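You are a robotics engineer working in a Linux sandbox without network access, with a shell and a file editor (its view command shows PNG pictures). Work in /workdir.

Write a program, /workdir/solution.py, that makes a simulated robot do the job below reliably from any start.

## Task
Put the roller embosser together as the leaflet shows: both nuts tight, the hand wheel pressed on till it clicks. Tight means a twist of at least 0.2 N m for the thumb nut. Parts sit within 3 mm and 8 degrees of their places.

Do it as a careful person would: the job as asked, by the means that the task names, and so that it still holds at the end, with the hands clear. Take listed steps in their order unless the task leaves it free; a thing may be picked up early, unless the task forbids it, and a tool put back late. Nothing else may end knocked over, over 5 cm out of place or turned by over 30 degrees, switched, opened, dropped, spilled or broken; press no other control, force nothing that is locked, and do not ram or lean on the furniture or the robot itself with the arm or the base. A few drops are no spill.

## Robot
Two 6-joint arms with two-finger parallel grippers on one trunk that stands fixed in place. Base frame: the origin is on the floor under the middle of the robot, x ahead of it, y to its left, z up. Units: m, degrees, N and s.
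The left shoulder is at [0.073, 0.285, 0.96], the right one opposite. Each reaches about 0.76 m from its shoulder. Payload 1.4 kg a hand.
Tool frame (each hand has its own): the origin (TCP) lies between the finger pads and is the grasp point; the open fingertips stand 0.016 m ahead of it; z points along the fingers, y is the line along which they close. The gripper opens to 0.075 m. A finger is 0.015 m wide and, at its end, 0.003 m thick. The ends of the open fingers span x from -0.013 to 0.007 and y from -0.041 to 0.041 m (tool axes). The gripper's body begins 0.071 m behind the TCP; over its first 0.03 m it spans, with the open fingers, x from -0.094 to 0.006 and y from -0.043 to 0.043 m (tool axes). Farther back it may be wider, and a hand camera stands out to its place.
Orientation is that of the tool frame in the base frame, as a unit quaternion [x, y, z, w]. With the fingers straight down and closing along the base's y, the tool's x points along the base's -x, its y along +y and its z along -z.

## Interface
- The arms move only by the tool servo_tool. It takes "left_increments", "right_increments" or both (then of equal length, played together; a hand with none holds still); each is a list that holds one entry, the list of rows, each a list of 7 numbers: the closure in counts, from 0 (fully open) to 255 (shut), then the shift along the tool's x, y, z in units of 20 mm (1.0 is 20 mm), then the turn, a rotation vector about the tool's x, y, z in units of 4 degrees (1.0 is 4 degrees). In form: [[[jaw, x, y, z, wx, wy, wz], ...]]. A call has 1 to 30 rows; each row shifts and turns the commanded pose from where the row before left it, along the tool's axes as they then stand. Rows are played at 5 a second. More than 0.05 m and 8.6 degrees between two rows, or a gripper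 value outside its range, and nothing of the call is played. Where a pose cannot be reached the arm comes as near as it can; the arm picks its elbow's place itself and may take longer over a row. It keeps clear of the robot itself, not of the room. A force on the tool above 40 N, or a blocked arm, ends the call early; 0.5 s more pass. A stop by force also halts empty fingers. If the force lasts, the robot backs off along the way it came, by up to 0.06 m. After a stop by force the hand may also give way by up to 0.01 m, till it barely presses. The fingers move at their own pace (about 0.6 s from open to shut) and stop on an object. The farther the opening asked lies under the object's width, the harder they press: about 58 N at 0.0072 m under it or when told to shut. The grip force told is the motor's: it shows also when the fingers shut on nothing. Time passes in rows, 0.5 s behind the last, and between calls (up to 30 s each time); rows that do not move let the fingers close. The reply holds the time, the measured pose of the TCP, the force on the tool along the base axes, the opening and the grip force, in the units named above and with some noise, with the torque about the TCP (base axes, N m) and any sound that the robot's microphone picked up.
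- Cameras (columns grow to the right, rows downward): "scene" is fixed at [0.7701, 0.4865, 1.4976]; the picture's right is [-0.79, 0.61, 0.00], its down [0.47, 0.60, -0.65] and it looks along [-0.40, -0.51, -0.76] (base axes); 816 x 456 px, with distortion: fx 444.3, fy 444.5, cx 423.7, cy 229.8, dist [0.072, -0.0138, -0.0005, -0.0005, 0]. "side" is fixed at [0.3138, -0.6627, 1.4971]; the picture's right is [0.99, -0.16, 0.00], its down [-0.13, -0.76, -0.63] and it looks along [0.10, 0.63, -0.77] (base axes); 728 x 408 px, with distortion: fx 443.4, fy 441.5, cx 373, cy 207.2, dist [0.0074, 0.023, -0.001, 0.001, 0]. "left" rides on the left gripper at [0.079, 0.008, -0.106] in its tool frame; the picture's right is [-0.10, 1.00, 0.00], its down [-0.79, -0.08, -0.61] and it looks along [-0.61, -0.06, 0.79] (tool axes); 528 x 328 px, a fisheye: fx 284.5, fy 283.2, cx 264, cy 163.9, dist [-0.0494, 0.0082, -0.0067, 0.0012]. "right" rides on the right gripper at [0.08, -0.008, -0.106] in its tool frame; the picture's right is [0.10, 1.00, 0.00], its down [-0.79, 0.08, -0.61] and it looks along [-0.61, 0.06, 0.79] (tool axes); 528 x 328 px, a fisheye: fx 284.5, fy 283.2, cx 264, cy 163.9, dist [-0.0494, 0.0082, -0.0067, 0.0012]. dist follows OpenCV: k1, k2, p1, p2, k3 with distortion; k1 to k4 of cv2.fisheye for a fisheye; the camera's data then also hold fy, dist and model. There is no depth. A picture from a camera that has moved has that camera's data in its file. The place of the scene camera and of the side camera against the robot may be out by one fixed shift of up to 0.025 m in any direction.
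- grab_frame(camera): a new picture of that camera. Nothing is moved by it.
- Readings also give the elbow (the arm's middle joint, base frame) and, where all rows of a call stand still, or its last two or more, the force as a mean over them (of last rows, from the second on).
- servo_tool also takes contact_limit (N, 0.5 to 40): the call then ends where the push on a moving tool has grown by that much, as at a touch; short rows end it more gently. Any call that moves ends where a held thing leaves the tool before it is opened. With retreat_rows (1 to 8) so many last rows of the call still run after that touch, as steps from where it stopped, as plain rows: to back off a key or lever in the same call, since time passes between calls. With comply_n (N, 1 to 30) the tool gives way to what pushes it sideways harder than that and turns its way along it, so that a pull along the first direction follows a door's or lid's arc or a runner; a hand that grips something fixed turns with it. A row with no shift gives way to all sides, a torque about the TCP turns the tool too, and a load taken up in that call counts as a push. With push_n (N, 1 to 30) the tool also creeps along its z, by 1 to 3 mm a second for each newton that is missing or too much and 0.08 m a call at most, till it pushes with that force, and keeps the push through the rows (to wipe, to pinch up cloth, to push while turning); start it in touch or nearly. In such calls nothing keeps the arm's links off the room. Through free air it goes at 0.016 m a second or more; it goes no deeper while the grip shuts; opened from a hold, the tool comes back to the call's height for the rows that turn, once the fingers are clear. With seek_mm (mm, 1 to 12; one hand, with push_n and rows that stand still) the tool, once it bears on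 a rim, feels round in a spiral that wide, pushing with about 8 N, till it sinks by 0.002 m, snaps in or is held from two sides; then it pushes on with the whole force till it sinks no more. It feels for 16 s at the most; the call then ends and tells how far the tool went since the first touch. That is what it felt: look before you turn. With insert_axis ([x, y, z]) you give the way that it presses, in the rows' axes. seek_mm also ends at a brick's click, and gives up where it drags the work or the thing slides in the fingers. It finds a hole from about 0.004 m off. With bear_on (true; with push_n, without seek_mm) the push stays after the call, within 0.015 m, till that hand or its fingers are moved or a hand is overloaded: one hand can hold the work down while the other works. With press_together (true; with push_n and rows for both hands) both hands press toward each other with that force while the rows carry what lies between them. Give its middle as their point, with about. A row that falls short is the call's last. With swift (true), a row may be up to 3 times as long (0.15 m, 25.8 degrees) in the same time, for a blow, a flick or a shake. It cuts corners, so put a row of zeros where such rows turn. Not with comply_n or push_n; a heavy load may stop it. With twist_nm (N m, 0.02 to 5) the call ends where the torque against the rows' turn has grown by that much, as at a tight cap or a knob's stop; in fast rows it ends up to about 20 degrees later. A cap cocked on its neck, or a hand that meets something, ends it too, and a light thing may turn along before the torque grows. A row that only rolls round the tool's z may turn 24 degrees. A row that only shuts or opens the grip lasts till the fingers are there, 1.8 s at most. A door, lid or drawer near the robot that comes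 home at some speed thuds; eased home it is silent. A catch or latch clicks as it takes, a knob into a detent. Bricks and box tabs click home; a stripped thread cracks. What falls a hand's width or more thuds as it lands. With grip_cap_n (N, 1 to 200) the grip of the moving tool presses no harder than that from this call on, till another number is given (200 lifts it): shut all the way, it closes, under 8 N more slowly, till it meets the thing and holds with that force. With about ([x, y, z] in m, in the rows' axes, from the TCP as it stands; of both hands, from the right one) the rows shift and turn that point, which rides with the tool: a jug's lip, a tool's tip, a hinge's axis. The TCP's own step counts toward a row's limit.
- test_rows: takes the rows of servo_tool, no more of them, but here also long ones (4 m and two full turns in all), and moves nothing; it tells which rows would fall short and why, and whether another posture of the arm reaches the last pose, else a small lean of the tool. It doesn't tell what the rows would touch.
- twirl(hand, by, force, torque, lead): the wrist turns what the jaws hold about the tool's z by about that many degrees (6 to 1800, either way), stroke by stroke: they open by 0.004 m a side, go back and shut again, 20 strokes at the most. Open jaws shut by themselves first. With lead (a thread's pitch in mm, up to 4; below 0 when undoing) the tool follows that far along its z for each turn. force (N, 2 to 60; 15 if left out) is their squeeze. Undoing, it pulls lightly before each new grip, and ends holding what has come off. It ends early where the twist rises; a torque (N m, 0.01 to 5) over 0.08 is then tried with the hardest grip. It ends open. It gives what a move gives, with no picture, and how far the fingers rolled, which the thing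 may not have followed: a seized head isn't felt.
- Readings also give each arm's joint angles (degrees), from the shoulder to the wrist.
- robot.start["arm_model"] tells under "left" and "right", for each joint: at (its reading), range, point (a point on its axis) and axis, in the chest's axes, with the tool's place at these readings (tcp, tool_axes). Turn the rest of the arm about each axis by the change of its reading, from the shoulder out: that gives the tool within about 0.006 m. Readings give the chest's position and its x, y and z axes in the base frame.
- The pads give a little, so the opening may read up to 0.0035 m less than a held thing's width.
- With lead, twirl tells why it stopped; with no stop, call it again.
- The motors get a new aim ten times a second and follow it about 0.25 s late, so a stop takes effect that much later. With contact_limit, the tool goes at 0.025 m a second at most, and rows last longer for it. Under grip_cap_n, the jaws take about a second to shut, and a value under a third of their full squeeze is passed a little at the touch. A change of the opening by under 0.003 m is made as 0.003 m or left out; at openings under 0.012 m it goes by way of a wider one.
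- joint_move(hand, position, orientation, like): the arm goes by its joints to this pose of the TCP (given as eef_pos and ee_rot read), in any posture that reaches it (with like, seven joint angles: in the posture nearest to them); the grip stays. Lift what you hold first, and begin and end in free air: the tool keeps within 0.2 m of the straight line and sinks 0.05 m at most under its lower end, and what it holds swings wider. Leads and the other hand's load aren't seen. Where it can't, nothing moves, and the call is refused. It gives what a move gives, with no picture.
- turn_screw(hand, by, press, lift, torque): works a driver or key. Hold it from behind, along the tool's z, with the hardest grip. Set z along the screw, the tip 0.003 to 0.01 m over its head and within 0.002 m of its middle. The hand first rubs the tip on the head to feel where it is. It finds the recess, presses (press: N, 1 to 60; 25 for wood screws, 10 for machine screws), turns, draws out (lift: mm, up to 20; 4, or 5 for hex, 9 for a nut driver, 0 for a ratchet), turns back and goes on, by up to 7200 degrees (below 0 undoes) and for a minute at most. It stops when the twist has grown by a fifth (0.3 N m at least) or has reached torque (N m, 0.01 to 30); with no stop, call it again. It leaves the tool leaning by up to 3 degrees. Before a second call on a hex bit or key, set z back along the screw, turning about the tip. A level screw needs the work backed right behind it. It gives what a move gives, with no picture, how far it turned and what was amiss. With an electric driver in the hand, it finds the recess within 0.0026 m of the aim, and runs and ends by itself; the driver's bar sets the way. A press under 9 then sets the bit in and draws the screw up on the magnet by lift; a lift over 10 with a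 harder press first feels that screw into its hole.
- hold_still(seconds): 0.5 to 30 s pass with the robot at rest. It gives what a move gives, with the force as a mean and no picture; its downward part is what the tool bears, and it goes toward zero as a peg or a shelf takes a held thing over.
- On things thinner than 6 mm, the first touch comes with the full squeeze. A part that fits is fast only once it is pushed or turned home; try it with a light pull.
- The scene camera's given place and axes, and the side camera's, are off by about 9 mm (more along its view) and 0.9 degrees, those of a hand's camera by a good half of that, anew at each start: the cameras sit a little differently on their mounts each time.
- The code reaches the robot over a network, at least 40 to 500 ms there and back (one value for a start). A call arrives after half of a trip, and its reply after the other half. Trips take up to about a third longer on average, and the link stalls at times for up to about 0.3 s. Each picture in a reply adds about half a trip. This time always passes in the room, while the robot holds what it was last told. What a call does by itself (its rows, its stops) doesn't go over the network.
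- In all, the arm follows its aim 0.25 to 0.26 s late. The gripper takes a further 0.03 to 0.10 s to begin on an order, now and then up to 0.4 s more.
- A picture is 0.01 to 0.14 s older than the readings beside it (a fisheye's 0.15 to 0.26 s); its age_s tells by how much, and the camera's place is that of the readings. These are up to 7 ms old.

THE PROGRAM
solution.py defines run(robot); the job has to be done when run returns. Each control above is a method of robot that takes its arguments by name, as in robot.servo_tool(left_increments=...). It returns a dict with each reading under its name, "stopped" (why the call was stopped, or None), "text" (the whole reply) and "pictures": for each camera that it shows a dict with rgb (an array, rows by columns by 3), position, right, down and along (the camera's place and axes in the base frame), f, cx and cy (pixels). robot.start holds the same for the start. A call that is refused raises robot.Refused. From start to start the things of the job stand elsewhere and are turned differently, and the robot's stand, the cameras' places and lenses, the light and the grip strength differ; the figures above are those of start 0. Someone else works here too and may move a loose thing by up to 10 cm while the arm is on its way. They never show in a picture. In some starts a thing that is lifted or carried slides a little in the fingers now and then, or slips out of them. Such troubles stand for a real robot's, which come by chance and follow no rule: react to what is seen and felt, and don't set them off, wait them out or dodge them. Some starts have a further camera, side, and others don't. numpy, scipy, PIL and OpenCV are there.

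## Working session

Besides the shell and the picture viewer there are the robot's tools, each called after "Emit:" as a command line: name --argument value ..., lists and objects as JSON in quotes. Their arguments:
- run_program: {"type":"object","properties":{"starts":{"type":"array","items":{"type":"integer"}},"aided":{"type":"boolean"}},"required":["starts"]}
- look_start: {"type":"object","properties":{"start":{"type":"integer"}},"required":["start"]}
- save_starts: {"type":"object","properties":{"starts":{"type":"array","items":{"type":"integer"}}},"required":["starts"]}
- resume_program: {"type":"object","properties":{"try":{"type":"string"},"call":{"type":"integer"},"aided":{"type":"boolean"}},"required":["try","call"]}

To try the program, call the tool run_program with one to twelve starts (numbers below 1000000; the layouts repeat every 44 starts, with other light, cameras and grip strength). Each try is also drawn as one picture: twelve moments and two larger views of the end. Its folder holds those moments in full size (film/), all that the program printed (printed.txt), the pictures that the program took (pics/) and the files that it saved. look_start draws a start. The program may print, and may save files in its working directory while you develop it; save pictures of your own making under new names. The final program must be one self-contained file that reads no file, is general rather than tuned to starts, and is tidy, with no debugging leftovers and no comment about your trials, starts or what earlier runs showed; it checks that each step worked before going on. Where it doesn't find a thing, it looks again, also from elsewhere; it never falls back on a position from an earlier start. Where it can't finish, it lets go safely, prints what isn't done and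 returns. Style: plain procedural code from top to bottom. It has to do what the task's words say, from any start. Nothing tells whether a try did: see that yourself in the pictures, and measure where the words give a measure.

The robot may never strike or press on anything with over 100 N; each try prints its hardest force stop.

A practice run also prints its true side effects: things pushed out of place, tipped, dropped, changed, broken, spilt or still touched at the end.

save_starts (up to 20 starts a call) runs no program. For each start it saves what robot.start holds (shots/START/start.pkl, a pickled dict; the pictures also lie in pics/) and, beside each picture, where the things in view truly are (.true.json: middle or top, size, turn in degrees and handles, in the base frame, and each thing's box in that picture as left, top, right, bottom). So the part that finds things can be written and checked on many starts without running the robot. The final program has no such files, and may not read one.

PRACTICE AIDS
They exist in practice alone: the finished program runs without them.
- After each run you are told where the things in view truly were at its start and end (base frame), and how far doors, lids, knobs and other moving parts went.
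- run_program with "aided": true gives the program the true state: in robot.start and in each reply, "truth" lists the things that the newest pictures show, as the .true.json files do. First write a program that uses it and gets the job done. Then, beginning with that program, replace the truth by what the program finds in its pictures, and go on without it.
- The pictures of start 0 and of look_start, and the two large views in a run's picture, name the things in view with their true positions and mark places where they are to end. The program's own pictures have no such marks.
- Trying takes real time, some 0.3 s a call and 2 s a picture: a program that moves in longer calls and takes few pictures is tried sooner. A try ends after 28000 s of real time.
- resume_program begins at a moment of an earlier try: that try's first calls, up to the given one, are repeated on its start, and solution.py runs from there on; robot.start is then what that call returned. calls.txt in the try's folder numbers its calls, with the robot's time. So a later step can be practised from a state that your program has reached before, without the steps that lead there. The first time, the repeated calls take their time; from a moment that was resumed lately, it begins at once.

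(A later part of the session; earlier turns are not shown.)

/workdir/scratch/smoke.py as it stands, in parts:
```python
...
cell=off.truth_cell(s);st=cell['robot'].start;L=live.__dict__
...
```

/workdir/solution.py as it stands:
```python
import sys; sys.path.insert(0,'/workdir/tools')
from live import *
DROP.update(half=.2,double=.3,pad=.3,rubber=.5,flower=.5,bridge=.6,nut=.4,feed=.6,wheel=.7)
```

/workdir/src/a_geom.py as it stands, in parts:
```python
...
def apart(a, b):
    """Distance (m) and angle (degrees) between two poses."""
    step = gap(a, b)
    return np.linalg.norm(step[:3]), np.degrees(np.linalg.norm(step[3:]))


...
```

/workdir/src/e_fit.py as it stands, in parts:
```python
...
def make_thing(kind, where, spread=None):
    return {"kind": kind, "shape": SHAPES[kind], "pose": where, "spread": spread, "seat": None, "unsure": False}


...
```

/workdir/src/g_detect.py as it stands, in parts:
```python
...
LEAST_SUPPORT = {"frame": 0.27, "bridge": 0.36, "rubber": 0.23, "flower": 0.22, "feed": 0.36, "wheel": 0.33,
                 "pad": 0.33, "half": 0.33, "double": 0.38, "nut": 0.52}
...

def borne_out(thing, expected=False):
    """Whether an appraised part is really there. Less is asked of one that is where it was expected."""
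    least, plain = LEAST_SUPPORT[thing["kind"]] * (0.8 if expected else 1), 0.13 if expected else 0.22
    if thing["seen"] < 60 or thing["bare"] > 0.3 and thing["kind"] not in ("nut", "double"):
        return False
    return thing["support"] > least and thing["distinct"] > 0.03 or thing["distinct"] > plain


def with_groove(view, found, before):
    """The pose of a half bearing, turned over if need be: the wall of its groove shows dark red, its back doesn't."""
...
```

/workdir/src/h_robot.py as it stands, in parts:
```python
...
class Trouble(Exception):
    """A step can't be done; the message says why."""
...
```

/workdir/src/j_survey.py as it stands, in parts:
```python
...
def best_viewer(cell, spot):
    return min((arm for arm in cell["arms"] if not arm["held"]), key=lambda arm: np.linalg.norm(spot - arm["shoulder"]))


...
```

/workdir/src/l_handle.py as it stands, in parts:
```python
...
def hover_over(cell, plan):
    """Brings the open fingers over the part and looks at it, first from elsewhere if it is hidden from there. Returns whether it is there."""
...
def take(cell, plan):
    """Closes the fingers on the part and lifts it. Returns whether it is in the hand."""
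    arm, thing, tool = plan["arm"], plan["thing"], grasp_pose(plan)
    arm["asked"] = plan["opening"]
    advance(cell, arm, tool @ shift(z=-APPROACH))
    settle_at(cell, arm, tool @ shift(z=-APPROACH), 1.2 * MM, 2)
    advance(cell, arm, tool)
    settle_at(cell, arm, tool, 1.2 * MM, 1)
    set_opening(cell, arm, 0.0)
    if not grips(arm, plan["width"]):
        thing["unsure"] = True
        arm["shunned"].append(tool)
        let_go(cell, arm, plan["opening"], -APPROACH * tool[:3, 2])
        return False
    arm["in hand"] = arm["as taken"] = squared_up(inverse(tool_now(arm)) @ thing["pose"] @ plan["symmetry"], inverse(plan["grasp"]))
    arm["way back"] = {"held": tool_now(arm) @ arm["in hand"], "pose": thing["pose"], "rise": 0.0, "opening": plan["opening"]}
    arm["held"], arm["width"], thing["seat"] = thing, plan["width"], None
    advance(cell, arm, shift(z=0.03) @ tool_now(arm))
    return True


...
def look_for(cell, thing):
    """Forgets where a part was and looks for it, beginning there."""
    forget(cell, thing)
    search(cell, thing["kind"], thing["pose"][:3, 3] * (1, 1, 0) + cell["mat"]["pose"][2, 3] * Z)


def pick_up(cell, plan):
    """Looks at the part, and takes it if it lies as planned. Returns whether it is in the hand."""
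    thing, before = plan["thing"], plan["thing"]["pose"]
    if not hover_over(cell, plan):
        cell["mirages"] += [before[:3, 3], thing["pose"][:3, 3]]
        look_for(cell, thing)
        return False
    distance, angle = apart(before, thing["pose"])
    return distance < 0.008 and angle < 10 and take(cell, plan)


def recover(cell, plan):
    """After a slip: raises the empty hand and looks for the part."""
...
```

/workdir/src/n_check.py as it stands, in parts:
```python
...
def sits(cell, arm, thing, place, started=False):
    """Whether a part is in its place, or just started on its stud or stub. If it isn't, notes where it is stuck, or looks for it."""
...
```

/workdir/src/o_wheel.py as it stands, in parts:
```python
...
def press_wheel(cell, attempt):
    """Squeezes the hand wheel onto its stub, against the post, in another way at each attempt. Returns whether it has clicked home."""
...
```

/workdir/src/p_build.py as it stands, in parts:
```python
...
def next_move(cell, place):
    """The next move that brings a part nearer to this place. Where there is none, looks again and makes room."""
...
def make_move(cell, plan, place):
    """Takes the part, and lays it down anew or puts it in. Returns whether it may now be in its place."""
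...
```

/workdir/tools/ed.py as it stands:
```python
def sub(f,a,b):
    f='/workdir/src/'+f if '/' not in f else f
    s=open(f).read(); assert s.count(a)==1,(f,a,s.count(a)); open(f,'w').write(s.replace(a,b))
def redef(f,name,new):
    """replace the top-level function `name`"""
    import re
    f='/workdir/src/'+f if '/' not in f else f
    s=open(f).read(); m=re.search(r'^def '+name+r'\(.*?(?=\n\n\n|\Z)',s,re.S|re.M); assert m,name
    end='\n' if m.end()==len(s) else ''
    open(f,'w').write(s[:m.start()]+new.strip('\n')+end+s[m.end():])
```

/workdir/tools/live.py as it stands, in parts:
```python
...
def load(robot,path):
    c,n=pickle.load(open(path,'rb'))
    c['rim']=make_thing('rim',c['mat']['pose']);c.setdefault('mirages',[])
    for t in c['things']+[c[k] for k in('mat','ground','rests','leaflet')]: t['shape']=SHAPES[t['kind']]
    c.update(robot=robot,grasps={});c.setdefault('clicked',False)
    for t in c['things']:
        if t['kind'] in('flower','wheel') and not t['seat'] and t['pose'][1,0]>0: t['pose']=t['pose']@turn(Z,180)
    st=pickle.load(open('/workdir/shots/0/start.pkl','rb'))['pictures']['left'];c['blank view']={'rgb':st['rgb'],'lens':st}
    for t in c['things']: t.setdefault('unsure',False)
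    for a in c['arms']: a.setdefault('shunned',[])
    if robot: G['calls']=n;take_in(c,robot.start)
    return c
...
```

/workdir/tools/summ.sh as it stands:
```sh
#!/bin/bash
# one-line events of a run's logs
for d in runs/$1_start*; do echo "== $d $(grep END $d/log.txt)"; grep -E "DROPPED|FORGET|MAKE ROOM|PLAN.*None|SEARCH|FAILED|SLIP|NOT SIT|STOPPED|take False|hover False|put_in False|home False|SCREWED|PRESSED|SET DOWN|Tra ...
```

```bash
cd /workdir; export OMP_NUM_THREADS=1 OPENBLAS_NUM_THREADS=1; python - <<'E'
import sys;sys.path.insert(0,'tools')
from ed import *
redef('g_detect.py','borne_out','''def borne_out(thing, expected=False):
    """Whether an appraised part is really there. Less is asked of one that is where it was expected."""
    support, distinct = thing["support"] / LEAST_SUPPORT[thing["kind"]], thing["distinct"]
    if thing["seen"] < 60 or thing["bare"] > 0.3 and thing["kind"] not in ("nut", "double"):
        return False
    if expected:
        return support > 1.3 or support > 0.8 and distinct > 0.03 or distinct > 0.13
    return support > 1 and distinct > 0.03 or distinct > 0.22
''')
sub('e_fit.py','"seat": None, "unsure": False}','"seat": None, "unsure": False, "misses": 0}')
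sub('l_handle.py','''        thing["unsure"] = True
        arm["shunned"]''','''        thing.update(unsure=True, misses=thing["misses"] + 1)
        arm["shunned"]''')
sub('l_handle.py','''    arm["held"], arm["width"], thing["seat"] = thing, plan["width"], None
''','''    arm["held"], arm["width"] = thing, plan["width"]
    thing.update(seat=None, misses=0)
''')
redef('l_handle.py','pick_up','''def pick_up(cell, plan):
    """Looks at the part, and takes it if it lies as planned. Returns whether it is in the hand."""
    thing, before = plan["thing"], plan["thing"]["pose"]
    there = hover_over(cell, plan)
    distance, angle = apart(before, thing["pose"])
    if there and distance < 0.008 and angle < 10 and take(cell, plan):
        return True
    if not there or thing["misses"] > 1 and not thing["seat"]:
        cell["mirages"] += [before[:3, 3], thing["pose"][:3, 3]]
        look_for(cell, thing)
    return False
''')
sub('/workdir/tools/live.py',"t.setdefault('unsure',False)","t.setdefault('unsure',False);t.setdefault('misses',0)")
E
grep -B3 -A12 "PRESSED False" runs/039_start597/log.txt | cut -c1-170 | head -50; cat runs/039_start597/printed.txt; grep -h "SCREWED False" runs/03[4-9]*/log.txt; grep -l "SCREWED False" runs/03[4-9]*/log.txt
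```

```text
[640]        lag [-1.76 -2.73  2.09 -0.98 -0.26  0.66] F [-1.3, 1.1, 0.5] T [0.18, 0.02, 0.15] w 0.0343 
[641]        lag [-2.36 -0.53  0.79 -0.28  0.23  0.83] F [-0.72, 1.03, 1.41] T [0.0, 0.0, -0.03] w 0.0662 
[642]        lag [-2.43  1.01 -3.18  0.16  0.37  0.68] F [1.0, -0.4, -1.0] T [-0.05, 0.06, 0.01] w 0.0662 
[642] PRESSED False t=955
[642] SAVED wheel642
[643]        lag [-1.36 -0.24  0.79 -0.18  0.52  0.58] F [0.2, -0.6, -0.8] T [0.04, 0.02, -0.04] w 0.0662 
[644] look F0.61 [-0.   -0.36 -0.11]
[645]        lag [-1.    0.68 -0.35 -0.08  0.41  0.68] F [1.3, -4.0, -1.7] T [0.02, 0.02, 0.02] w 0.0662 
[646]        lag [-0.54 -0.98  1.15 -0.22  0.38  0.77] F [-0.6, 0.1, 0.4] T [0.02, 0.01, 0.0] w 0.0662 
[647]        lag [-1.04 -0.61  1.11 -0.33  0.35  0.87] F [0.7, 0.6, 0.7] T [0.03, 0.03, -0.01] w 0.0662 
[648]        lag [-1.27 -1.43  2.03 -0.4   0.11  0.98] F [0.1, -1.0, -0.3] T [0.0, 0.0, 0.01] w 0.0662 
[649] NOTE heard: snap
[649]        lag [-0.67 -2.13  1.73  0.04 -0.16  0.49] F [0.22, -2.04, 1.3] T [0.22, 0.15, 0.16] w 0.0361 
[650]        lag [-1.37 -0.83  0.43  0.04 -0.16  0.49] F [-0.05, -1.34, 0.42] T [0.02, 0.0, 0.03] w 0.066 
[651]        lag [-1.23  0.57 -2.68  0.48  0.16  0.65] F [-0.4, 0.5, -2.6] T [-0.02, -0.03, 0.02] w 0.066 
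[651] PRESSED True t=969
[380] SCREWED False 6.3 t=685
[446] SCREWED False 7.1 t=801
[455] SCREWED False 7.1 t=817
[542] SCREWED False 6.2 t=1017
[600] SCREWED False 6.8 t=1122
runs/034_start13/log.txt
```

```bash
cd /workdir; export OMP_NUM_THREADS=1 OPENBLAS_NUM_THREADS=1; python - <<'E'
import sys;sys.path.insert(0,'tools')
from ed import *
redef('p_build.py','fit_part','''def make_click(cell, wheel, place):
    """Presses the hand wheel till it clicks. Returns False if it is no longer on its stub."""
    for attempt in range(8):
        if press_wheel(cell, attempt):
            return True
        if attempt == 3 and not sits(cell, best_viewer(cell, wheel["pose"][:3, 3]), wheel, place, True):
            return False
    raise Trouble("the hand wheel did not click home")


def fit_part(cell, place):
    """Brings a part to its place in the frame and makes it fast there, beginning anew after a mishap."""
    make_fast = {"nut": make_tight, "wheel": make_click}.get(place["kind"])
    cell["clicked"] = False
    for arm in cell["arms"]:
        arm["shunned"] = []
    for _ in range(16):
        plan = next_move(cell, place)
        if make_move(cell, plan, place) and sits(cell, plan["arm"], plan["thing"], place, bool(make_fast)):
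            if not make_fast or make_fast(cell, plan["thing"], place):
                return
    raise Trouble("the " + place["name"] + " did not go in")
''')
E
(timeout 500 python scratch/smoke.py 5 0.25 1 d > scratch/o1.txt 2>&1 &); timeout 500 python scratch/smoke.py 14 0.3 2 > scratch/o2.txt 2>&1; sleep 15; for f in scratch/o1.txt scratch/o2.txt; do tail -n 4 $f; done; grep -c Traceback /tmp/smoke*/log.txt; cp scratch/sol_stub.py solution.py; cat solution.py
```

```text
[429]        lag [ 0.  0. -0.  0. -0. -0.] F [0, 0, 0] T [0, 0, 0.4] w 0.066 
[429] PRESSED True t=386
[430] END t=391 cpu 17

/tmp/smoke/log.txt:1
/tmp/smoke1/log.txt:0
/tmp/smoke2/log.txt:0
import sys; sys.path.insert(0,'/workdir/tools')
from live import *
```

Emit:
run_program --starts '[621,623,624,646,647,648,650,651,652,653,654,656]' --aided true

```text
start 621: the program ran to its end; ended at 941 s after 567 calls; force stops 0; side effects: none; picture: runs/040_start621/film.png
truly, at the start (base frame, m): embosser frame middle [0.494, 0.091, 0.805], turned -90.0 degrees; half bearing middle [0.347, -0.313, 0.747], turned 43.0 degrees; double bearing middle [0.342, 0.194, 0.764], turned -164.0 degrees; half bearing middle [0.34, -0.242, 0.756], turned -90.0 degrees; spring pad middle [0.421, -0.191, 0.755], turned 180.0 degrees; half bearing middle [0.313, -0.173, 0.756], turned -32.0 degrees; double bearing middle [0.423, -0.305, 0.755], turned -114.0 degrees; half bearing middle [0.406, -0.08, 0.756], turned -90.0 degrees; spring pad middle [0.42, -0.142, 0.755], turned -103.0 degrees; rubber roller middle [0.354, 0.341, 0.764], turned 0.0 degrees; flower roller middle [0.431, 0.35, 0.764], turned -180.0 degrees; top bridge middle [0.562, 0.365, 0.752], turned -173.0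 degrees; feed plate middle [0.55, -0.17, 0.762], turned -90.0 degrees; thumb nut middle [0.489, -0.236, 0.754], turned 2.0 degrees; thumb nut middle [0.583, -0.314, 0.745], turned 29.0 degrees; hand wheel middle [0.476, -0.09, 0.773], turned -180.0 degrees
truly, at the end (base frame, m): embosser frame middle [0.402, 0.086, 0.805], turned 124.0 degrees; half bearing middle [0.343, 0.144, 0.78], turned 124.0 degrees; double bearing middle [0.432, 0.01, 0.802], turned -56.0 degrees; half bearing middle [0.432, 0.01, 0.824], turned -56.0 degrees; spring pad middle [0.343, 0.143, 0.837], turned 124.0 degrees; half bearing middle [0.432, 0.01, 0.78], turned -56.0 degrees; double bearing middle [0.342, 0.143, 0.802], turned -56.0 degrees; half bearing middle [0.342, 0.143, 0.824], turned -56.0 degrees; spring pad middle [0.431, 0.011, 0.837], turned -56.0 degrees; rubber roller middle [0.383, 0.083, 0.787], turned -146.0 degrees; flower roller middle [0.386, 0.077, 0.817], turned 34.0 degrees; top bridge middle [0.388, 0.076, 0.847], turned 124.0 degrees; feed plate middle [0.431, 0.105, 0.802], turned -56.0 degrees; thumb nut middle [0.449, 0.022, 0.855], turned -109.0 degrees; thumb nut middle [0.325, 0.131, 0.855], turned -78.0 degrees; hand wheel middle [0.33, 0.162, 0.787], turned -146.0 degrees

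start 623: the program ran to its end; ended at 1835 s after 1178 calls; force stops 0; side effects: none; picture: runs/040_start623/film.png
truly, at the start (base frame, m): embosser frame middle [0.394, 0.01, 0.805], turned -6.0 degrees; half bearing middle [0.395, -0.192, 0.756], turned -138.0 degrees; double bearing middle [0.531, 0.011, 0.764], turned -174.0 degrees; half bearing middle [0.337, -0.284, 0.756], turned -91.0 degrees; spring pad middle [0.45, -0.341, 0.75], turned -166.0 degrees; half bearing middle [0.367, -0.365, 0.747], turned -27.0 degrees; double bearing middle [0.382, -0.272, 0.764], turned -91.0 degrees; half bearing middle [0.406, -0.124, 0.756], turned -91.0 degrees; spring pad middle [0.538, -0.319, 0.755], turned -138.0 degrees; rubber roller middle [0.364, 0.298, 0.764], turned -1.0 degrees; flower roller middle [0.44, 0.306, 0.764], turned 179.0 degrees; top bridge middle [0.537, 0.378, 0.76], turned 111.0 degrees; feed plate middle [0.548, -0.217, 0.762], turned -91.0 degrees; thumb nut middle [0.483, -0.241, 0.754], turned -31.0 degrees; thumb nut middle [0.316, -0.231, 0.754], turned 33.0 degrees; hand wheel middle [0.476, -0.135, 0.773], turned 179.0 degrees
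truly, at the end (base frame, m): embosser frame middle [0.42, 0.038, 0.805], turned 119.0 degrees; half bearing middle [0.443, -0.041, 0.78], turned -61.0 degrees; double bearing middle [0.443, -0.041, 0.802], turned 119.0 degrees; half bearing middle [0.443, -0.041, 0.824], turned -61.0 degrees; spring pad middle [0.443, -0.041, 0.837], turned -61.0 degrees; half bearing middle [0.366, 0.099, 0.78], turned -61.0 degrees; double bearing middle [0.366, 0.099, 0.802], turned -61.0 degrees; half bearing middle [0.366, 0.1, 0.824], turned -61.0 degrees; spring pad middle [0.366, 0.099, 0.837], turned -61.0 degrees; rubber roller middle [0.4, 0.036, 0.786], turned -151.0 degrees; flower roller middle [0.404, 0.029, 0.817], turned 29.0 degrees; top bridge middle [0.405, 0.03, 0.847], turned 118.0 degrees; feed plate middle [0.451, 0.054, 0.802], turned -62.0 degrees; thumb nut middle [0.348, 0.09, 0.855], turned -8.0 degrees; thumb nut middle [0.461, -0.031, 0.855], turned 151.0 degrees; hand wheel middle [0.353, 0.122, 0.786], turned -153.0 degrees
Stopped: the hand wheel did not go in
Not done: hand wheel

start 624: the program ran to its end; ended at 889 s after 526 calls; force stops 0; side effects: none; picture: runs/040_start624/film.png
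truly, at the start (base frame, m): embosser frame middle [0.434, -0.051, 0.805], turned 36.0 degrees; half bearing middle [0.355, -0.282, 0.756], turned 89.0 degrees; double bearing middle [0.282, -0.266, 0.759], turned -83.0 degrees; half bearing middle [0.34, -0.392, 0.756], turned -90.0 degrees; spring pad middle [0.427, -0.449, 0.746], turned -81.0 degrees; half bearing middle [0.441, -0.277, 0.756], turned 78.0 degrees; double bearing middle [0.468, -0.331, 0.764], turned 93.0 degrees; half bearing middle [0.406, -0.23, 0.756], turned -90.0 degrees; spring pad middle [0.558, -0.429, 0.755], turned -168.0 degrees; rubber roller middle [0.354, 0.19, 0.764], turned 0.0 degrees; flower roller middle [0.431, 0.2, 0.764], turned -180.0 degrees; top bridge middle [0.545, 0.275, 0.76], turned 78.0 degrees; feed plate middle [0.55, -0.32, 0.762], turned -90.0 degrees; thumb nut middle [0.423, -0.316, 0.754], turned -179.0 degrees; thumb nut middle [0.513, -0.42, 0.754], turned 62.0 degrees; hand wheel middle [0.476, -0.24, 0.773], turned -180.0 degrees
truly, at the end (base frame, m): embosser frame middle [0.403, -0.045, 0.805], turned 122.0 degrees; half bearing middle [0.43, -0.122, 0.78], turned 122.0 degrees; double bearing middle [0.346, 0.015, 0.802], turned -59.0 degrees; half bearing middle [0.431, -0.122, 0.824], turned -58.0 degrees; spring pad middle [0.346, 0.014, 0.837], turned -59.0 degrees; half bearing middle [0.345, 0.015, 0.78], turned 122.0 degrees; double bearing middle [0.431, -0.122, 0.802], turned 122.0 degrees; half bearing middle [0.346, 0.015, 0.824], turned -59.0 degrees; spring pad middle [0.43, -0.122, 0.837], turned -59.0 degrees; rubber roller middle [0.384, -0.047, 0.786], turned -148.0 degrees; flower roller middle [0.389, -0.054, 0.817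], turned -148.0 degrees; top bridge middle [0.388, -0.054, 0.847], turned -58.0 degrees; feed plate middle [0.433, -0.027, 0.802], turned -58.0 degrees; thumb nut middle [0.328, 0.003, 0.855], turned -155.0 degrees; thumb nut middle [0.448, -0.111, 0.855], turned 83.0 degrees; hand wheel middle [0.334, 0.033, 0.786], turned 32.0 degrees

start 646: the program ran to its end; ended at 910 s after 512 calls; force stops 0; side effects: none; picture: runs/040_start646/film.png
truly, at the start (base frame, m): embosser frame middle [0.385, 0.066, 0.805], turned -120.0 degrees; half bearing middle [0.347, -0.189, 0.756], turned -7.0 degrees; double bearing middle [0.587, -0.002, 0.764], turned -47.0 degrees; half bearing middle [0.339, -0.277, 0.756], turned -89.0 degrees; spring pad middle [0.466, -0.353, 0.746], turned -1.0 degrees; half bearing middle [0.328, -0.326, 0.753], turned 13.0 degrees; double bearing middle [0.367, -0.344, 0.755], turned -21.0 degrees; half bearing middle [0.403, -0.114, 0.756], turned -89.0 degrees; spring pad middle [0.411, -0.203, 0.755], turned 5.0 degrees; rubber roller middle [0.347, 0.305, 0.764], turned 1.0 degrees; flower roller middle [0.423, 0.316, 0.764], turned -179.0 degrees; top bridge middle [0.55, 0.29, 0.757], turned 48.0 degrees; feed plate middle [0.548, -0.203, 0.762], turned -89.0 degrees; thumb nut middle [0.526, -0.31, 0.754], turned 140.0 degrees; thumb nut middle [0.483, -0.247, 0.754], turned 27.0 degrees; hand wheel middle [0.473, -0.124, 0.773], turned -179.0 degrees
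truly, at the end (base frame, m): embosser frame middle [0.413, 0.046, 0.805], turned 123.0 degrees; half bearing middle [0.442, -0.031, 0.78], turned -57.0 degrees; double bearing middle [0.355, 0.105, 0.802], turned -58.0 degrees; half bearing middle [0.442, -0.031, 0.824], turned -57.0 degrees; spring pad middle [0.355, 0.104, 0.837], turned 122.0 degrees; half bearing middle [0.355, 0.105, 0.78], turned 122.0 degrees; double bearing middle [0.442, -0.031, 0.802], turned -58.0 degrees; half bearing middle [0.355, 0.105, 0.824], turned -59.0 degrees; spring pad middle [0.441, -0.03, 0.837], turned -58.0 degrees; rubber roller middle [0.394, 0.044, 0.786], turned -147.0 degrees; flower roller middle [0.398, 0.038, 0.817], turned 33.0 degrees; top bridge middle [0.398, 0.037, 0.847], turned -58.0 degrees; feed plate middle [0.442, 0.065, 0.802], turned -57.0 degrees; thumb nut middle [0.459, -0.019, 0.855], turned 58.0 degrees; thumb nut middle [0.337, 0.093, 0.855], turned 62.0 degrees; hand wheel middle [0.343, 0.123, 0.786], turned 33.0 degrees

start 647: the program ran to its end; ended at 1032 s after 639 calls; force stops 0; side effects: none; picture: runs/040_start647/film.png
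truly, at the start (base frame, m): embosser frame middle [0.585, 0.082, 0.805], turned 165.0 degrees; half bearing middle [0.471, -0.273, 0.756], turned 16.0 degrees; double bearing middle [0.424, 0.085, 0.764], turned -7.0 degrees; half bearing middle [0.425, -0.316, 0.756], turned -90.0 degrees; spring pad middle [0.425, -0.228, 0.755], turned -33.0 degrees; half bearing middle [0.419, -0.399, 0.747], turned 168.0 degrees; double bearing middle [0.566, -0.397, 0.755], turned -109.0 degrees; half bearing middle [0.492, -0.154, 0.756], turned -90.0 degrees; spring pad middle [0.646, -0.395, 0.746], turned 122.0 degrees; rubber roller middle [0.443, 0.267, 0.764], turned 0.0 degrees; flower roller middle [0.52, 0.275, 0.764], turned 180.0 degrees; top bridge middle [0.649, 0.309, 0.752], turned 16.0 degrees; feed plate middle [0.635, -0.246, 0.762], turned -90.0 degrees; thumb nut middle [0.549, -0.264, 0.754], turned 179.0 degrees; thumb nut middle [0.503, -0.321, 0.754], turned -88.0 degrees; hand wheel middle [0.561, -0.165, 0.773], turned 180.0 degrees
truly, at the end (base frame, m): embosser frame middle [0.442, 0.015, 0.805], turned 123.0 degrees; half bearing middle [0.471, -0.062, 0.78], turned 123.0 degrees; double bearing middle [0.383, 0.073, 0.802], turned 123.0 degrees; half bearing middle [0.471, -0.062, 0.824], turned -57.0 degrees; spring pad middle [0.471, -0.061, 0.837], turned -57.0 degrees; half bearing middle [0.383, 0.073, 0.78], turned -57.0 degrees; double bearing middle [0.471, -0.062, 0.802], turned -57.0 degrees; half bearing middle [0.383, 0.073, 0.824], turned -58.0 degrees; spring pad middle [0.384, 0.073, 0.837], turned -57.0 degrees; rubber roller middle [0.423, 0.013, 0.786], turned -147.0 degrees; flower roller middle [0.428, 0.006,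 0.817], turned 33.0 degrees; top bridge middle [0.427, 0.005, 0.847], turned -57.0 degrees; feed plate middle [0.471, 0.034, 0.802], turned -56.0 degrees; thumb nut middle [0.366, 0.061, 0.855], turned -154.0 degrees; thumb nut middle [0.488, -0.05, 0.855], turned 169.0 degrees; hand wheel middle [0.371, 0.092, 0.786], turned 33.0 degrees

start 648: the program ran to its end; ended at 918 s after 577 calls; force stops 0; side effects: none; picture: runs/040_start648/film.png
truly, at the start (base frame, m): embosser frame middle [0.353, 0.16, 0.805], turned -90.0 degrees; half bearing middle [0.219, -0.142, 0.756], turned -126.0 degrees; double bearing middle [0.314, 0.01, 0.764], turned -115.0 degrees; half bearing middle [0.24, -0.192, 0.756], turned -90.0 degrees; spring pad middle [0.354, -0.165, 0.755], turned -3.0 degrees; half bearing middle [0.239, -0.226, 0.756], turned 92.0 degrees; double bearing middle [0.369, -0.257, 0.755], turned -115.0 degrees; half bearing middle [0.306, -0.03, 0.756], turned -90.0 degrees; spring pad middle [0.43, -0.217, 0.755], turned 112.0 degrees; rubber roller middle [0.254, 0.39, 0.764], turned 0.0 degrees; flower roller middle [0.331, 0.4, 0.764], turned -180.0 degrees; top bridge middle [0.451, 0.424, 0.752], turned 49.0 degrees; feed plate middle [0.45, -0.12, 0.762], turned -90.0 degrees; thumb nut middle [0.287, -0.082, 0.754], turned -113.0 degrees; thumb nut middle [0.3, -0.26, 0.745], turned -12.0 degrees; hand wheel middle [0.376, -0.04, 0.773], turned -180.0 degrees
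truly, at the end (base frame, m): embosser frame middle [0.401, 0.152, 0.805], turned 124.0 degrees; half bearing middle [0.431, 0.075, 0.78], turned 124.0 degrees; double bearing middle [0.431, 0.075, 0.802], turned -56.0 degrees; half bearing middle [0.342, 0.208, 0.824], turned -57.0 degrees; spring pad middle [0.342, 0.208, 0.837], turned 123.0 degrees; half bearing middle [0.342, 0.208, 0.78], turned -56.0 degrees; double bearing middle [0.341, 0.209, 0.802], turned -57.0 degrees; half bearing middle [0.431, 0.075, 0.824], turned -57.0 degrees; spring pad middle [0.43, 0.076, 0.837], turned 124.0 degrees; rubber roller middle [0.382, 0.149, 0.786], turned -146.0 degrees; flower roller middle [0.386, 0.142, 0.817], turned 34.0 degrees; top bridge middle [0.386, 0.142, 0.847], turned -57.0 degrees; feed plate middle [0.429, 0.171, 0.802], turned 124.0 degrees; thumb nut middle [0.448, 0.087, 0.855], turned -174.0 degrees; thumb nut middle [0.324, 0.197, 0.855], turned 149.0 degrees; hand wheel middle [0.329, 0.227, 0.786], turned 34.0 degrees

start 650: the program ran to its end; ended at 656 s after 411 calls; force stops 0; side effects: em middle0 on the floor; picture: runs/040_start650/film.png
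truly, at the start (base frame, m): embosser frame middle [0.529, -0.029, 0.805], turned 19.0 degrees; half bearing middle [0.448, -0.302, 0.756], turned 16.0 degrees; double bearing middle [0.38, -0.002, 0.764], turned 92.0 degrees; half bearing middle [0.388, -0.325, 0.756], turned -89.0 degrees; spring pad middle [0.378, -0.367, 0.754], turned -175.0 degrees; half bearing middle [0.411, -0.227, 0.756], turned 9.0 degrees; double bearing middle [0.538, -0.29, 0.764], turned -14.0 degrees; half bearing middle [0.451, -0.162, 0.756], turned -89.0 degrees; spring pad middle [0.509, -0.348, 0.755], turned -48.0 degrees; rubber roller middle [0.393, 0.258, 0.764], turned 1.0 degrees; flower roller middle [0.47, 0.269, 0.764], turned -179.0 degrees; top bridge middle [0.569, 0.27, 0.76], turned -89.0 degrees; feed plate middle [0.597, -0.249, 0.762], turned -89.0 degrees; thumb nut middle [0.491, -0.254, 0.754], turned -175.0 degrees; thumb nut middle [0.562, -0.359, 0.754], turned 134.0 degrees; hand wheel middle [0.521, -0.171, 0.773], turned -179.0 degrees
truly, at the end (base frame, m): embosser frame middle [0.407, 0.001, 0.805], turned 122.0 degrees; half bearing middle [0.433, -0.077, 0.78], turned 122.0 degrees; double bearing middle [0.197, -0.371, 0.009], turned 38.0 degrees; half bearing middle [0.35, 0.06, 0.78], turned 122.0 degrees; spring pad middle [0.378, -0.367, 0.753], turned -176.0 degrees; half bearing middle [0.411, -0.227, 0.756], turned 9.0 degrees; double bearing middle [0.434, -0.077, 0.802], turned -58.0 degrees; half bearing middle [0.451, -0.162, 0.756], turned -89.0 degrees; spring pad middle [0.509, -0.348, 0.755], turned -48.0 degrees; rubber roller middle [0.386, 0.0, 0.787], turned -148.0 degrees; flower roller middle [0.47, 0.269, 0.764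], turned -179.0 degrees; top bridge middle [0.569, 0.27, 0.76], turned -89.0 degrees; feed plate middle [0.597, -0.249, 0.762], turned -89.0 degrees; thumb nut middle [0.491, -0.254, 0.754], turned -175.0 degrees; thumb nut middle [0.562, -0.359, 0.754], turned 134.0 degrees; hand wheel middle [0.521, -0.171, 0.773], turned -179.0 degrees
Stopped: no double bearing was found
Not done: double bearing, flower roller, upper half bearing, upper half bearing, spring pad, spring pad, top bridge, thumb nut, thumb nut, feed plate, hand wheel

start 651: the program ran to its end; ended at 927 s after 577 calls; force stops 0; side effects: none; picture: runs/040_start651/film.png
truly, at the start (base frame, m): embosser frame middle [0.459, 0.081, 0.805], turned -20.0 degrees; half bearing middle [0.514, -0.325, 0.753], turned -30.0 degrees; double bearing middle [0.586, -0.107, 0.764], turned 86.0 degrees; half bearing middle [0.392, -0.276, 0.756], turned -90.0 degrees; spring pad middle [0.388, -0.19, 0.755], turned 166.0 degrees; half bearing middle [0.449, -0.271, 0.756], turned 121.0 degrees; double bearing middle [0.613, -0.303, 0.764], turned 160.0 degrees; half bearing middle [0.459, -0.114, 0.756], turned -90.0 degrees; spring pad middle [0.394, -0.328, 0.75], turned 147.0 degrees; rubber roller middle [0.409, 0.306, 0.764], turned 0.0 degrees; flower roller middle [0.486, 0.315, 0.764], turned 180.0 degrees; top bridge middle [0.647, 0.204, 0.752], turned -87.0 degrees; feed plate middle [0.603, -0.205, 0.762], turned -90.0 degrees; thumb nut middle [0.564, -0.336, 0.745], turned 7.0 degrees; thumb nut middle [0.487, -0.217, 0.754], turned 90.0 degrees; hand wheel middle [0.529, -0.125, 0.773], turned 180.0 degrees
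truly, at the end (base frame, m): embosser frame middle [0.407, 0.055, 0.805], turned 122.0 degrees; half bearing middle [0.35, 0.114, 0.78], turned -58.0 degrees; double bearing middle [0.436, -0.022, 0.802], turned 122.0 degrees; half bearing middle [0.435, -0.022, 0.824], turned -58.0 degrees; spring pad middle [0.435, -0.022, 0.837], turned 121.0 degrees; half bearing middle [0.436, -0.022, 0.78], turned 122.0 degrees; double bearing middle [0.35, 0.114, 0.802], turned 121.0 degrees; half bearing middle [0.35, 0.114, 0.824], turned -59.0 degrees; rubber roller middle [0.389, 0.053, 0.786], turned -148.0 degrees; flower roller middle [0.392, 0.047, 0.817], turned 32.0 degrees; top bridge middle [0.393, 0.046, 0.847], turned -58.0 degrees; feed plate middle [0.437, 0.073, 0.802], turned -58.0 degrees; thumb nut middle [0.332, 0.103, 0.855], turned 106.0 degrees; thumb nut middle [0.453, -0.01, 0.855], turned -10.0 degrees; hand wheel middle [0.338, 0.133, 0.786], turned 32.0 degrees; burnisher middle [0.385, -0.64, 0.752], turned -86.0 degrees

start 652: the program ran to its end; ended at 868 s after 533 calls; force stops 0; side effects: none; picture: runs/040_start652/film.png
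truly, at the start (base frame, m): embosser frame middle [0.358, 0.118, 0.805], turned -10.0 degrees; half bearing middle [0.383, -0.12, 0.756], turned 103.0 degrees; double bearing middle [0.258, -0.021, 0.76], turned 103.0 degrees; half bearing middle [0.302, -0.2, 0.756], turned -91.0 degrees; spring pad middle [0.274, -0.159, 0.755], turned -107.0 degrees; half bearing middle [0.287, -0.248, 0.753], turned -17.0 degrees; double bearing middle [0.419, -0.236, 0.764], turned 123.0 degrees; half bearing middle [0.369, -0.039, 0.756], turned -91.0 degrees; spring pad middle [0.452, -0.093, 0.755], turned 111.0 degrees; rubber roller middle [0.322, 0.382, 0.764], turned -1.0 degrees; flower roller middle [0.399, 0.391, 0.764], turned 179.0 degrees; top bridge middle [0.494, 0.445, 0.759], turned 66.0 degrees; feed plate middle [0.512, -0.13, 0.762], turned -91.0 degrees; thumb nut middle [0.483, -0.245, 0.751], turned 60.0 degrees; thumb nut middle [0.442, -0.19, 0.754], turned 89.0 degrees; hand wheel middle [0.439, -0.05, 0.773], turned 179.0 degrees
truly, at the end (base frame, m): embosser frame middle [0.389, 0.119, 0.805], turned 131.0 degrees; half bearing middle [0.428, 0.047, 0.78], turned 131.0 degrees; double bearing middle [0.323, 0.168, 0.802], turned 131.0 degrees; half bearing middle [0.323, 0.168, 0.824], turned 131.0 degrees; spring pad middle [0.323, 0.168, 0.837], turned 131.0 degrees; half bearing middle [0.323, 0.168, 0.78], turned -49.0 degrees; double bearing middle [0.428, 0.047, 0.802], turned 131.0 degrees; half bearing middle [0.428, 0.047, 0.824], turned -48.0 degrees; spring pad middle [0.428, 0.047, 0.837], turned 131.0 degrees; rubber roller middle [0.369, 0.115, 0.786], turned -139.0 degrees; flower roller middle [0.375, 0.108, 0.817],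 turned 41.0 degrees; top bridge middle [0.376, 0.108, 0.847], turned -49.0 degrees; feed plate middle [0.415, 0.142, 0.802], turned -49.0 degrees; thumb nut middle [0.308, 0.154, 0.855], turned 158.0 degrees; thumb nut middle [0.444, 0.061, 0.855], turned -13.0 degrees; hand wheel middle [0.439, -0.05, 0.773], turned 179.0 degrees
Stopped: the hand wheel can't be taken where it lies
Not done: hand wheel

start 653: the program ran to its end; ended at 910 s after 551 calls; force stops 0; side effects: none; picture: runs/040_start653/film.png
truly, at the start (base frame, m): embosser frame middle [0.489, 0.073, 0.805], turned -161.0 degrees; half bearing middle [0.539, -0.148, 0.756], turned -17.0 degrees; double bearing middle [0.483, -0.373, 0.755], turned 132.0 degrees; half bearing middle [0.405, -0.225, 0.756], turned -89.0 degrees; spring pad middle [0.572, -0.301, 0.746], turned -177.0 degrees; half bearing middle [0.461, -0.137, 0.756], turned 152.0 degrees; double bearing middle [0.439, -0.315, 0.755], turned -8.0 degrees; half bearing middle [0.468, -0.062, 0.756], turned -89.0 degrees; spring pad middle [0.462, -0.246, 0.755], turned -28.0 degrees; rubber roller middle [0.408, 0.357, 0.764], turned 1.0 degrees; flower roller middle [0.484, 0.368, 0.764], turned -179.0 degrees; top bridge middle [0.61, 0.36, 0.757], turned 60.0 degrees; feed plate middle [0.614, -0.149, 0.762], turned -89.0 degrees; thumb nut middle [0.618, -0.293, 0.745], turned 31.0 degrees; thumb nut middle [0.523, -0.197, 0.754], turned -132.0 degrees; hand wheel middle [0.538, -0.071, 0.773], turned -179.0 degrees
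truly, at the end (base frame, m): embosser frame middle [0.41, 0.055, 0.805], turned 123.0 degrees; half bearing middle [0.351, 0.113, 0.78], turned -57.0 degrees; double bearing middle [0.44, -0.022, 0.802], turned 123.0 degrees; half bearing middle [0.352, 0.112, 0.824], turned -58.0 degrees; spring pad middle [0.352, 0.112, 0.837], turned -58.0 degrees; half bearing middle [0.439, -0.022, 0.78], turned 123.0 degrees; double bearing middle [0.352, 0.113, 0.802], turned -58.0 degrees; half bearing middle [0.439, -0.022, 0.824], turned -57.0 degrees; spring pad middle [0.439, -0.022, 0.837], turned -57.0 degrees; rubber roller middle [0.391, 0.052, 0.786], turned -147.0 degrees; flower roller middle [0.395, 0.045, 0.817], turned 33.0 degrees; top bridge middle [0.395, 0.046, 0.847], turned -57.0 degrees; feed plate middle [0.439, 0.073, 0.802], turned -56.0 degrees; thumb nut middle [0.334, 0.101, 0.855], turned 86.0 degrees; thumb nut middle [0.457, -0.01, 0.855], turned -1.0 degrees; hand wheel middle [0.339, 0.131, 0.786], turned 33.0 degrees

start 654: the program ran to its end; ended at 813 s after 503 calls; force stops 0; side effects: none; picture: runs/040_start654/film.png
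truly, at the start (base frame, m): embosser frame middle [0.335, 0.022, 0.805], turned -23.0 degrees; half bearing middle [0.397, -0.342, 0.756], turned -9.0 degrees; double bearing middle [0.497, 0.049, 0.764], turned 77.0 degrees; half bearing middle [0.29, -0.342, 0.756], turned -90.0 degrees; spring pad middle [0.36, -0.393, 0.746], turned 88.0 degrees; half bearing middle [0.397, -0.246, 0.756], turned -46.0 degrees; double bearing middle [0.491, -0.411, 0.755], turned 165.0 degrees; half bearing middle [0.356, -0.18, 0.756], turned -90.0 degrees; spring pad middle [0.447, -0.337, 0.755], turned -106.0 degrees; rubber roller middle [0.304, 0.24, 0.764], turned 0.0 degrees; flower roller middle [0.381, 0.25, 0.764], turned -180.0 degrees; top bridge middle [0.471, 0.234, 0.76], turned 90.0 degrees; feed plate middle [0.5, -0.27, 0.762], turned -90.0 degrees; thumb nut middle [0.348, -0.321, 0.754], turned 116.0 degrees; thumb nut middle [0.305, -0.407, 0.745], turned -110.0 degrees; hand wheel middle [0.426, -0.19, 0.773], turned -180.0 degrees
truly, at the end (base frame, m): embosser frame middle [0.404, -0.014, 0.805], turned 120.0 degrees; half bearing middle [0.348, 0.047, 0.78], turned -61.0 degrees; double bearing middle [0.348, 0.047, 0.802], turned 119.0 degrees; half bearing middle [0.428, -0.092, 0.824], turned -60.0 degrees; spring pad middle [0.349, 0.047, 0.837], turned -61.0 degrees; half bearing middle [0.429, -0.092, 0.78], turned -60.0 degrees; double bearing middle [0.429, -0.092, 0.802], turned -60.0 degrees; half bearing middle [0.348, 0.047, 0.824], turned -61.0 degrees; spring pad middle [0.428, -0.092, 0.837], turned -60.0 degrees; rubber roller middle [0.385, -0.015, 0.786], turned -150.0 degrees; flower roller middle [0.388, -0.021, 0.817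], turned 30.0 degrees; top bridge middle [0.389, -0.022, 0.847], turned 120.0 degrees; feed plate middle [0.433, 0.004, 0.802], turned -60.0 degrees; thumb nut middle [0.446, -0.082, 0.855], turned 125.0 degrees; thumb nut middle [0.331, 0.037, 0.855], turned -57.0 degrees; hand wheel middle [0.338, 0.067, 0.786], turned 30.0 degrees

start 656: the program ran to its end; ended at 1038 s after 551 calls; force stops 0; side effects: none; picture: runs/040_start656/film.png
truly, at the start (base frame, m): embosser frame middle [0.378, 0.132, 0.805], turned -87.0 degrees; half bearing middle [0.472, -0.146, 0.756], turned -91.0 degrees; double bearing middle [0.557, 0.057, 0.764], turned 138.0 degrees; half bearing middle [0.333, -0.238, 0.756], turned -89.0 degrees; spring pad middle [0.352, -0.14, 0.755], turned -11.0 degrees; half bearing middle [0.426, -0.333, 0.747], turned -41.0 degrees; double bearing middle [0.319, -0.311, 0.755], turned -82.0 degrees; half bearing middle [0.395, -0.074, 0.756], turned -89.0 degrees; spring pad middle [0.463, -0.193, 0.755], turned -110.0 degrees; rubber roller middle [0.335, 0.345, 0.764], turned 1.0 degrees; flower roller middle [0.411, 0.356, 0.764], turned -179.0 degrees; top bridge middle [0.542, 0.385, 0.758], turned 117.0 degrees; feed plate middle [0.541, -0.161, 0.762], turned -89.0 degrees; thumb nut middle [0.34, -0.198, 0.754], turned 78.0 degrees; thumb nut middle [0.491, -0.29, 0.745], turned -116.0 degrees; hand wheel middle [0.465, -0.083, 0.773], turned -179.0 degrees
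truly, at the end (base frame, m): embosser frame middle [0.402, 0.087, 0.805], turned 116.0 degrees; half bearing middle [0.421, 0.006, 0.78], turned -64.0 degrees; double bearing middle [0.351, 0.152, 0.802], turned 115.0 degrees; half bearing middle [0.421, 0.007, 0.824], turned -64.0 degrees; spring pad middle [0.421, 0.007, 0.837], turned -65.0 degrees; half bearing middle [0.351, 0.151, 0.78], turned -64.0 degrees; double bearing middle [0.421, 0.007, 0.802], turned -64.0 degrees; half bearing middle [0.351, 0.152, 0.824], turned -64.0 degrees; spring pad middle [0.352, 0.152, 0.837], turned -65.0 degrees; rubber roller middle [0.383, 0.086, 0.786], turned -154.0 degrees; flower roller middle [0.386, 0.079, 0.817], turned 26.0 degrees; top bridge middle [0.386, 0.08, 0.847], turned 116.0 degrees; feed plate middle [0.433, 0.101, 0.802], turned -64.0 degrees; thumb nut middle [0.44, 0.016, 0.855], turned -17.0 degrees; thumb nut middle [0.333, 0.142, 0.855], turned -111.0 degrees; hand wheel middle [0.342, 0.172, 0.786], turned -154.0 degrees
```

```bash
cd /workdir; tools/summ.sh 040 150 | awk '/start623/{n=0} {n++; if(n<200)print}' | head -120
```

```text
== runs/040_start621 [567] END t=941 cpu 55
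[31] SURVEY t=62 fra52 bri63 rub35 flo43 fee64 whe61 pad47 pad48 hal48 hal48 hal46 hal49 dou48 dou46 nut79 missing ['nut']
[40] SET DOWN
[394] SCREWED True 6.0 t=616
[396] SEARCH nut None t=618
[445] SEARCHED nut 0 t=690 [(array([ 583., -313.,  744.]), 0)] true [(array([449.,  22., 855.]), 0), (array([ 583., -314.,  745.]), 0)]
[504] SCREWED True 6.0 t=833
[564] NOTE heard: snap
[566] PRESSED True t=936
== runs/040_start623 [1178] END t=1835 cpu 285
[32] SET DOWN
[323]   home False [-1.08  0.71  8.07]
[347] STOPPED servo_tool stopped in row 5 (right hand): the held thing left the tool; the commanded pose is now the measured one
[347] SLIP lag [0. 0. 0. 0. 0. 0.] F [-0.4, -0.6, -0.3] T [-0.04, 0.02, 0.02] w 0.0 stopped in row 5 (right hand): the held thing left the tool; the c
[349] FORGET nut [ 367.9  -206.29  815.59]
[349] SEARCH nut [ 0.37 -0.21  0.75] t=466
[353] SEARCHED nut 0 t=469 [(array([ 346., -216.,  753.]), 0)] true [(array([ 483., -241.,  754.]), 0), (array([ 346., -213.,  754.]), 0)]
[414] SCREWED True 6.1 t=600
[479] SCREWED True 6.1 t=728
[536] FORGET wheel [355.76 117.17 784.98]
[536] SEARCH wheel [0.36 0.12 0.75] t=804
[569] SEARCHED wheel 0 t=850 [(array([375., 127., 772.]), 25)] true [(array([355., 121., 786.]), 90)]
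[569] DOES NOT SIT
[575] TRAVEL FAILED right [ -6.13  -7.08 -17.67  -2.76   1.81   0.47]
[578] STOPPED servo_tool stopped in row 2 (right hand): the arm was blocked (hand on something outside); the commanded pose is now the measured one
[581] STOPPED servo_tool stopped in row 3 (right hand): the arm was blocked (hand on something outside); the commanded pose is now the measured one
[584] take False w 57.0 False
[586] hover False 0.22 [-13.56  -9.99  -0.21  -0.63   4.29   3.72] match 0.54 beyond [-0.91  1.79 -1.07  0.29  0.22  0.08]
[586] FORGET wheel [365.7  117.69 771.11]
[586] SEARCH wheel [0.37 0.12 0.75] t=889
[623] SEARCHED wheel 0 t=939 [(array([356., 118., 771.]), 0)] true [(array([353., 122., 786.]), 90)]
[626] hover False 0.23 [ 3.54 -9.17 -0.4  -0.   -0.    1.05] match 0.57 beyond [-0.79 -0.26 -2.43  0.13  0.41 -0.06]
[626] FORGET wheel [359.44 108.61 771.03]
[626] SEARCH wheel [0.36 0.11 0.75] t=953
[663] SEARCHED wheel 0 t=1003 [(array([356., 118., 771.]), 0)] true [(array([353., 122., 786.]), 90)]
[666] PLAN wheel t=1016 cpu 6.4 None
[666] FORGET wheel [364.67 111.06 771.01]
[666] SEARCH wheel [0.36 0.11 0.75] t=1016
[671] SEARCHED wheel 0 t=1032 [(array([356., 116., 771.]), 0)] true [(array([353., 122., 786.]), 90)]
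[674] hover False 0.27 [ 4.17 -6.45 -0.17 -0.   -0.    1.91] match 0.58 beyond [-0.06 -0.7  -2.26  0.12  0.38 -0.09]
[674] FORGET wheel [359.71 109.14 771.05]
[674] SEARCH wheel [0.36 0.11 0.75] t=1046
[734] SEARCHED wheel 0 t=1125 [(array([356., 118., 771.]), 0)] true [(array([353., 122., 786.]), 90)]
[736] hover False 0.22 [ 5.37 -8.61 -0.19 -0.   -0.    1.2 ] match 0.55 beyond [ 0.43  0.57 -1.45  0.32  0.28 -0.03]
[736] FORGET wheel [360.9  109.25 771.07]
[736] SEARCH wheel [0.36 0.11 0.75] t=1137
[794] SEARCHED wheel 0 t=1214 [(array([356., 118., 771.]), 0)] true [(array([353., 122., 786.]), 90)]
[796] hover False 0.33 [ 2.51 -9.99 -0.06 -0.   -0.    3.97] match 0.56 beyond [ 0.31 -1.03 -2.27  0.18  0.34 -0.14]
[796] FORGET wheel [358.23 107.74 771.07]
[796] SEARCH wheel [0.36 0.11 0.75] t=1226
[833] SEARCHED wheel 0 t=1276 [(array([356., 118., 771.]), 0)] true [(array([353., 122., 786.]), 90)]
[836] hover False 0.13 [ 8.49 -5.4  -0.17 -0.   -0.    1.98] match 0.56 beyond [-0.32 -0.42 -2.27  0.12  0.39 -0.11]
[836] FORGET wheel [364.68 112.79 771.03]
[836] SEARCH wheel [0.36 0.11 0.75] t=1290
[873] SEARCHED wheel 0 t=1343 [(array([356., 118., 771.]), 0)] true [(array([353., 122., 786.]), 90)]
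[876] hover False 0.25 [ 6.25 -8.13 -0.12 -0.   -0.   -0.82] match 0.56 beyond [-0.78 -0.67 -2.5   0.1   0.41 -0.04]
[876] FORGET wheel [361.9  109.78 771.04]
[876] SEARCH wheel [0.36 0.11 0.75] t=1358
[936] SEARCHED wheel 0 t=1438 [(array([356., 118., 771.]), 0)] true [(array([353., 122., 786.]), 90)]
[938] hover False 0.33 [ 6.93 -7.45 -0.24 -0.   -0.    1.92] match 0.55 beyond [-0.19 -0.67 -2.57  0.2   0.37 -0.07]
[938] FORGET wheel [362.59 110.34 771.06]
[938] SEARCH wheel [0.36 0.11 0.75] t=1451
[977] SEARCHED wheel 0 t=1504 [(array([356., 118., 771.]), 0)] true [(array([353., 122., 786.]), 90)]
[980] hover False 0.20 [ 4.42 -8.68 -0.17 -0.   -0.    0.82] match 0.57 beyond [-0.42 -0.65 -2.35  0.09  0.36 -0.08]
[980] FORGET wheel [360.48 109.36 771.05]
[980] SEARCH wheel [0.36 0.11 0.75] t=1518
[1017] SEARCHED wheel 0 t=1569 [(array([356., 118., 771.]), 0)] true [(array([353., 122., 786.]), 90)]
[1020] hover False 0.31 [ 3.49 -9.28 -0.34 -0.   -0.    3.91] match 0.54 beyond [ 0.63 -1.43 -2.42  0.08  0.4  -0.17]
[1020] FORGET wheel [359.58 108.71 771.07]
[1020] SEARCH wheel [0.36 0.11 0.75] t=1583
[1057] SEARCHED wheel 0 t=1635 [(array([356., 118., 771.]), 0)] true [(array([353., 122., 786.]), 90)]
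[1060] hover False 0.24 [  2.43 -10.32  -0.22  -0.    -0.     2.73] match 0.56 beyond [ 0.02 -0.56 -2.52  0.13  0.41 -0.14]
[1060] FORGET wheel [357.97 107.44 771.07]
[1060] SEARCH wheel [0.36 0.11 0.75] t=1649
[1097] SEARCHED wheel 0 t=1701 [(array([356., 118., 771.]), 0)] true [(array([353., 122., 786.]), 90)]
[1100] hover False 0.23 [ 4.66 -8.67 -0.26 -0.   -0.    0.7 ] match 0.56 beyond [-0.61 -0.08 -2.48  0.21  0.41 -0.05]
[1100] FORGET wheel [360.39 109.19 771.04]
[1100] SEARCH wheel [0.36 0.11 0.75] t=1716
[1137] SEARCHED wheel 0 t=1767 [(array([356., 118., 771.]), 0)] true [(array([353., 122., 786.]), 90)]
[1140] hover False 0.28 [ 5.59 -8.28 -0.47  0.    0.    0.99] match 0.55 beyond [-0.71 -0.38 -2.35  0.16  0.41 -0.08]
[1140] FORGET wheel [361.38 109.6  771.03]
[1140] SEARCH wheel [0.36 0.11 0.75] t=1780
[1177] SEARCHED wheel 0 t=1831 [(array([356., 118., 771.]), 0)] true [(array([353., 122., 786.]), 90)]
== runs/040_start624 [526] END t=888 cpu 59
[32] SURVEY t=69 fra61 bri65 rub46 flo49 fee65 whe58 pad61 pad56 hal53 hal53 hal54 hal57 dou52 nut79 nut68 missing ['double']
[142] SEARCH double None t=224
[164] FORGET half [ 405.72 -230.89  754.41]
[164] SEARCHED double 0 t=256 [(array([ 276., -261.,  748.]), 90)] true [(array([ 282., -266.,  759.]), 19), (array([ 431., -122.,  802.]), 0)]
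[387] SCREWED True 6.0 t=627
[447] SCREWED True 6.1 t=762
[475]   home False [ 0.77 -1.6   5.45]
[523] NOTE heard: snap
[525] PRESSED True t=883
== runs/040_start646 [512] END t=910 cpu 49
[41] hover False 0.02 [ 16.71  12.92   9.35 -89.9    5.47   6.06] match 0.66 beyond [-0.83 -2.11  0.8  -0.03  0.02 -0.07]
[41] FORGET half [ 363.76 -176.57  763.91]
[41] SEARCH half [ 0.36 -0.18  0.75] t=92
[45] SEARCHED half 0 t=98 [(array([ 382., -240.,  755.]), 0)] true [(array([ 382., -239.,  756.]), 0), (array([ 339., -277.,  756.]), 180), (array([ 4
[178] DOES NOT SIT
[390] SCREWED True 6.1 t=663
[449] SCREWED True 6.0 t=800
[509] NOTE heard: snap
[511] PRESSED True t=905
== runs/040_start647 [639] END t=1032 cpu 51
[34] SET DOWN
[209] hover False 0.08 [ -4.69 -13.87   2.85 -69.3  -69.6   70.21] match 0.66 beyond [-0.39 -0.9   0.54  0.09 -0.02 -0.07]
[209] FORGET half [ 421.31 -330.52  756.43]
[209] SEARCH half [ 0.42 -0.33  0.75] t=325
[213] SEARCHED half 0 t=330 [(array([ 472., -255.,  754.]), 180)] true [(array([ 471., -254.,  756.]), 180)]
[285] SET DOWN
[391] SCREWED False 6.1 t=629
[399] STOPPED servo_tool stopped in row 13 (right hand): the held thing left the tool; the commanded pose is now the measured one
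[401] SCREWED False 6.1 t=643
[418] SCREWED True 6.6 t=673
[490] SCREWED True 6.1 t=825
[502] SET DOWN
[636] NOTE heard: snap
[638] PRESSED True t=1026
== runs/040_start648 [577] END t=918 cpu 59
[48] SET DOWN
```

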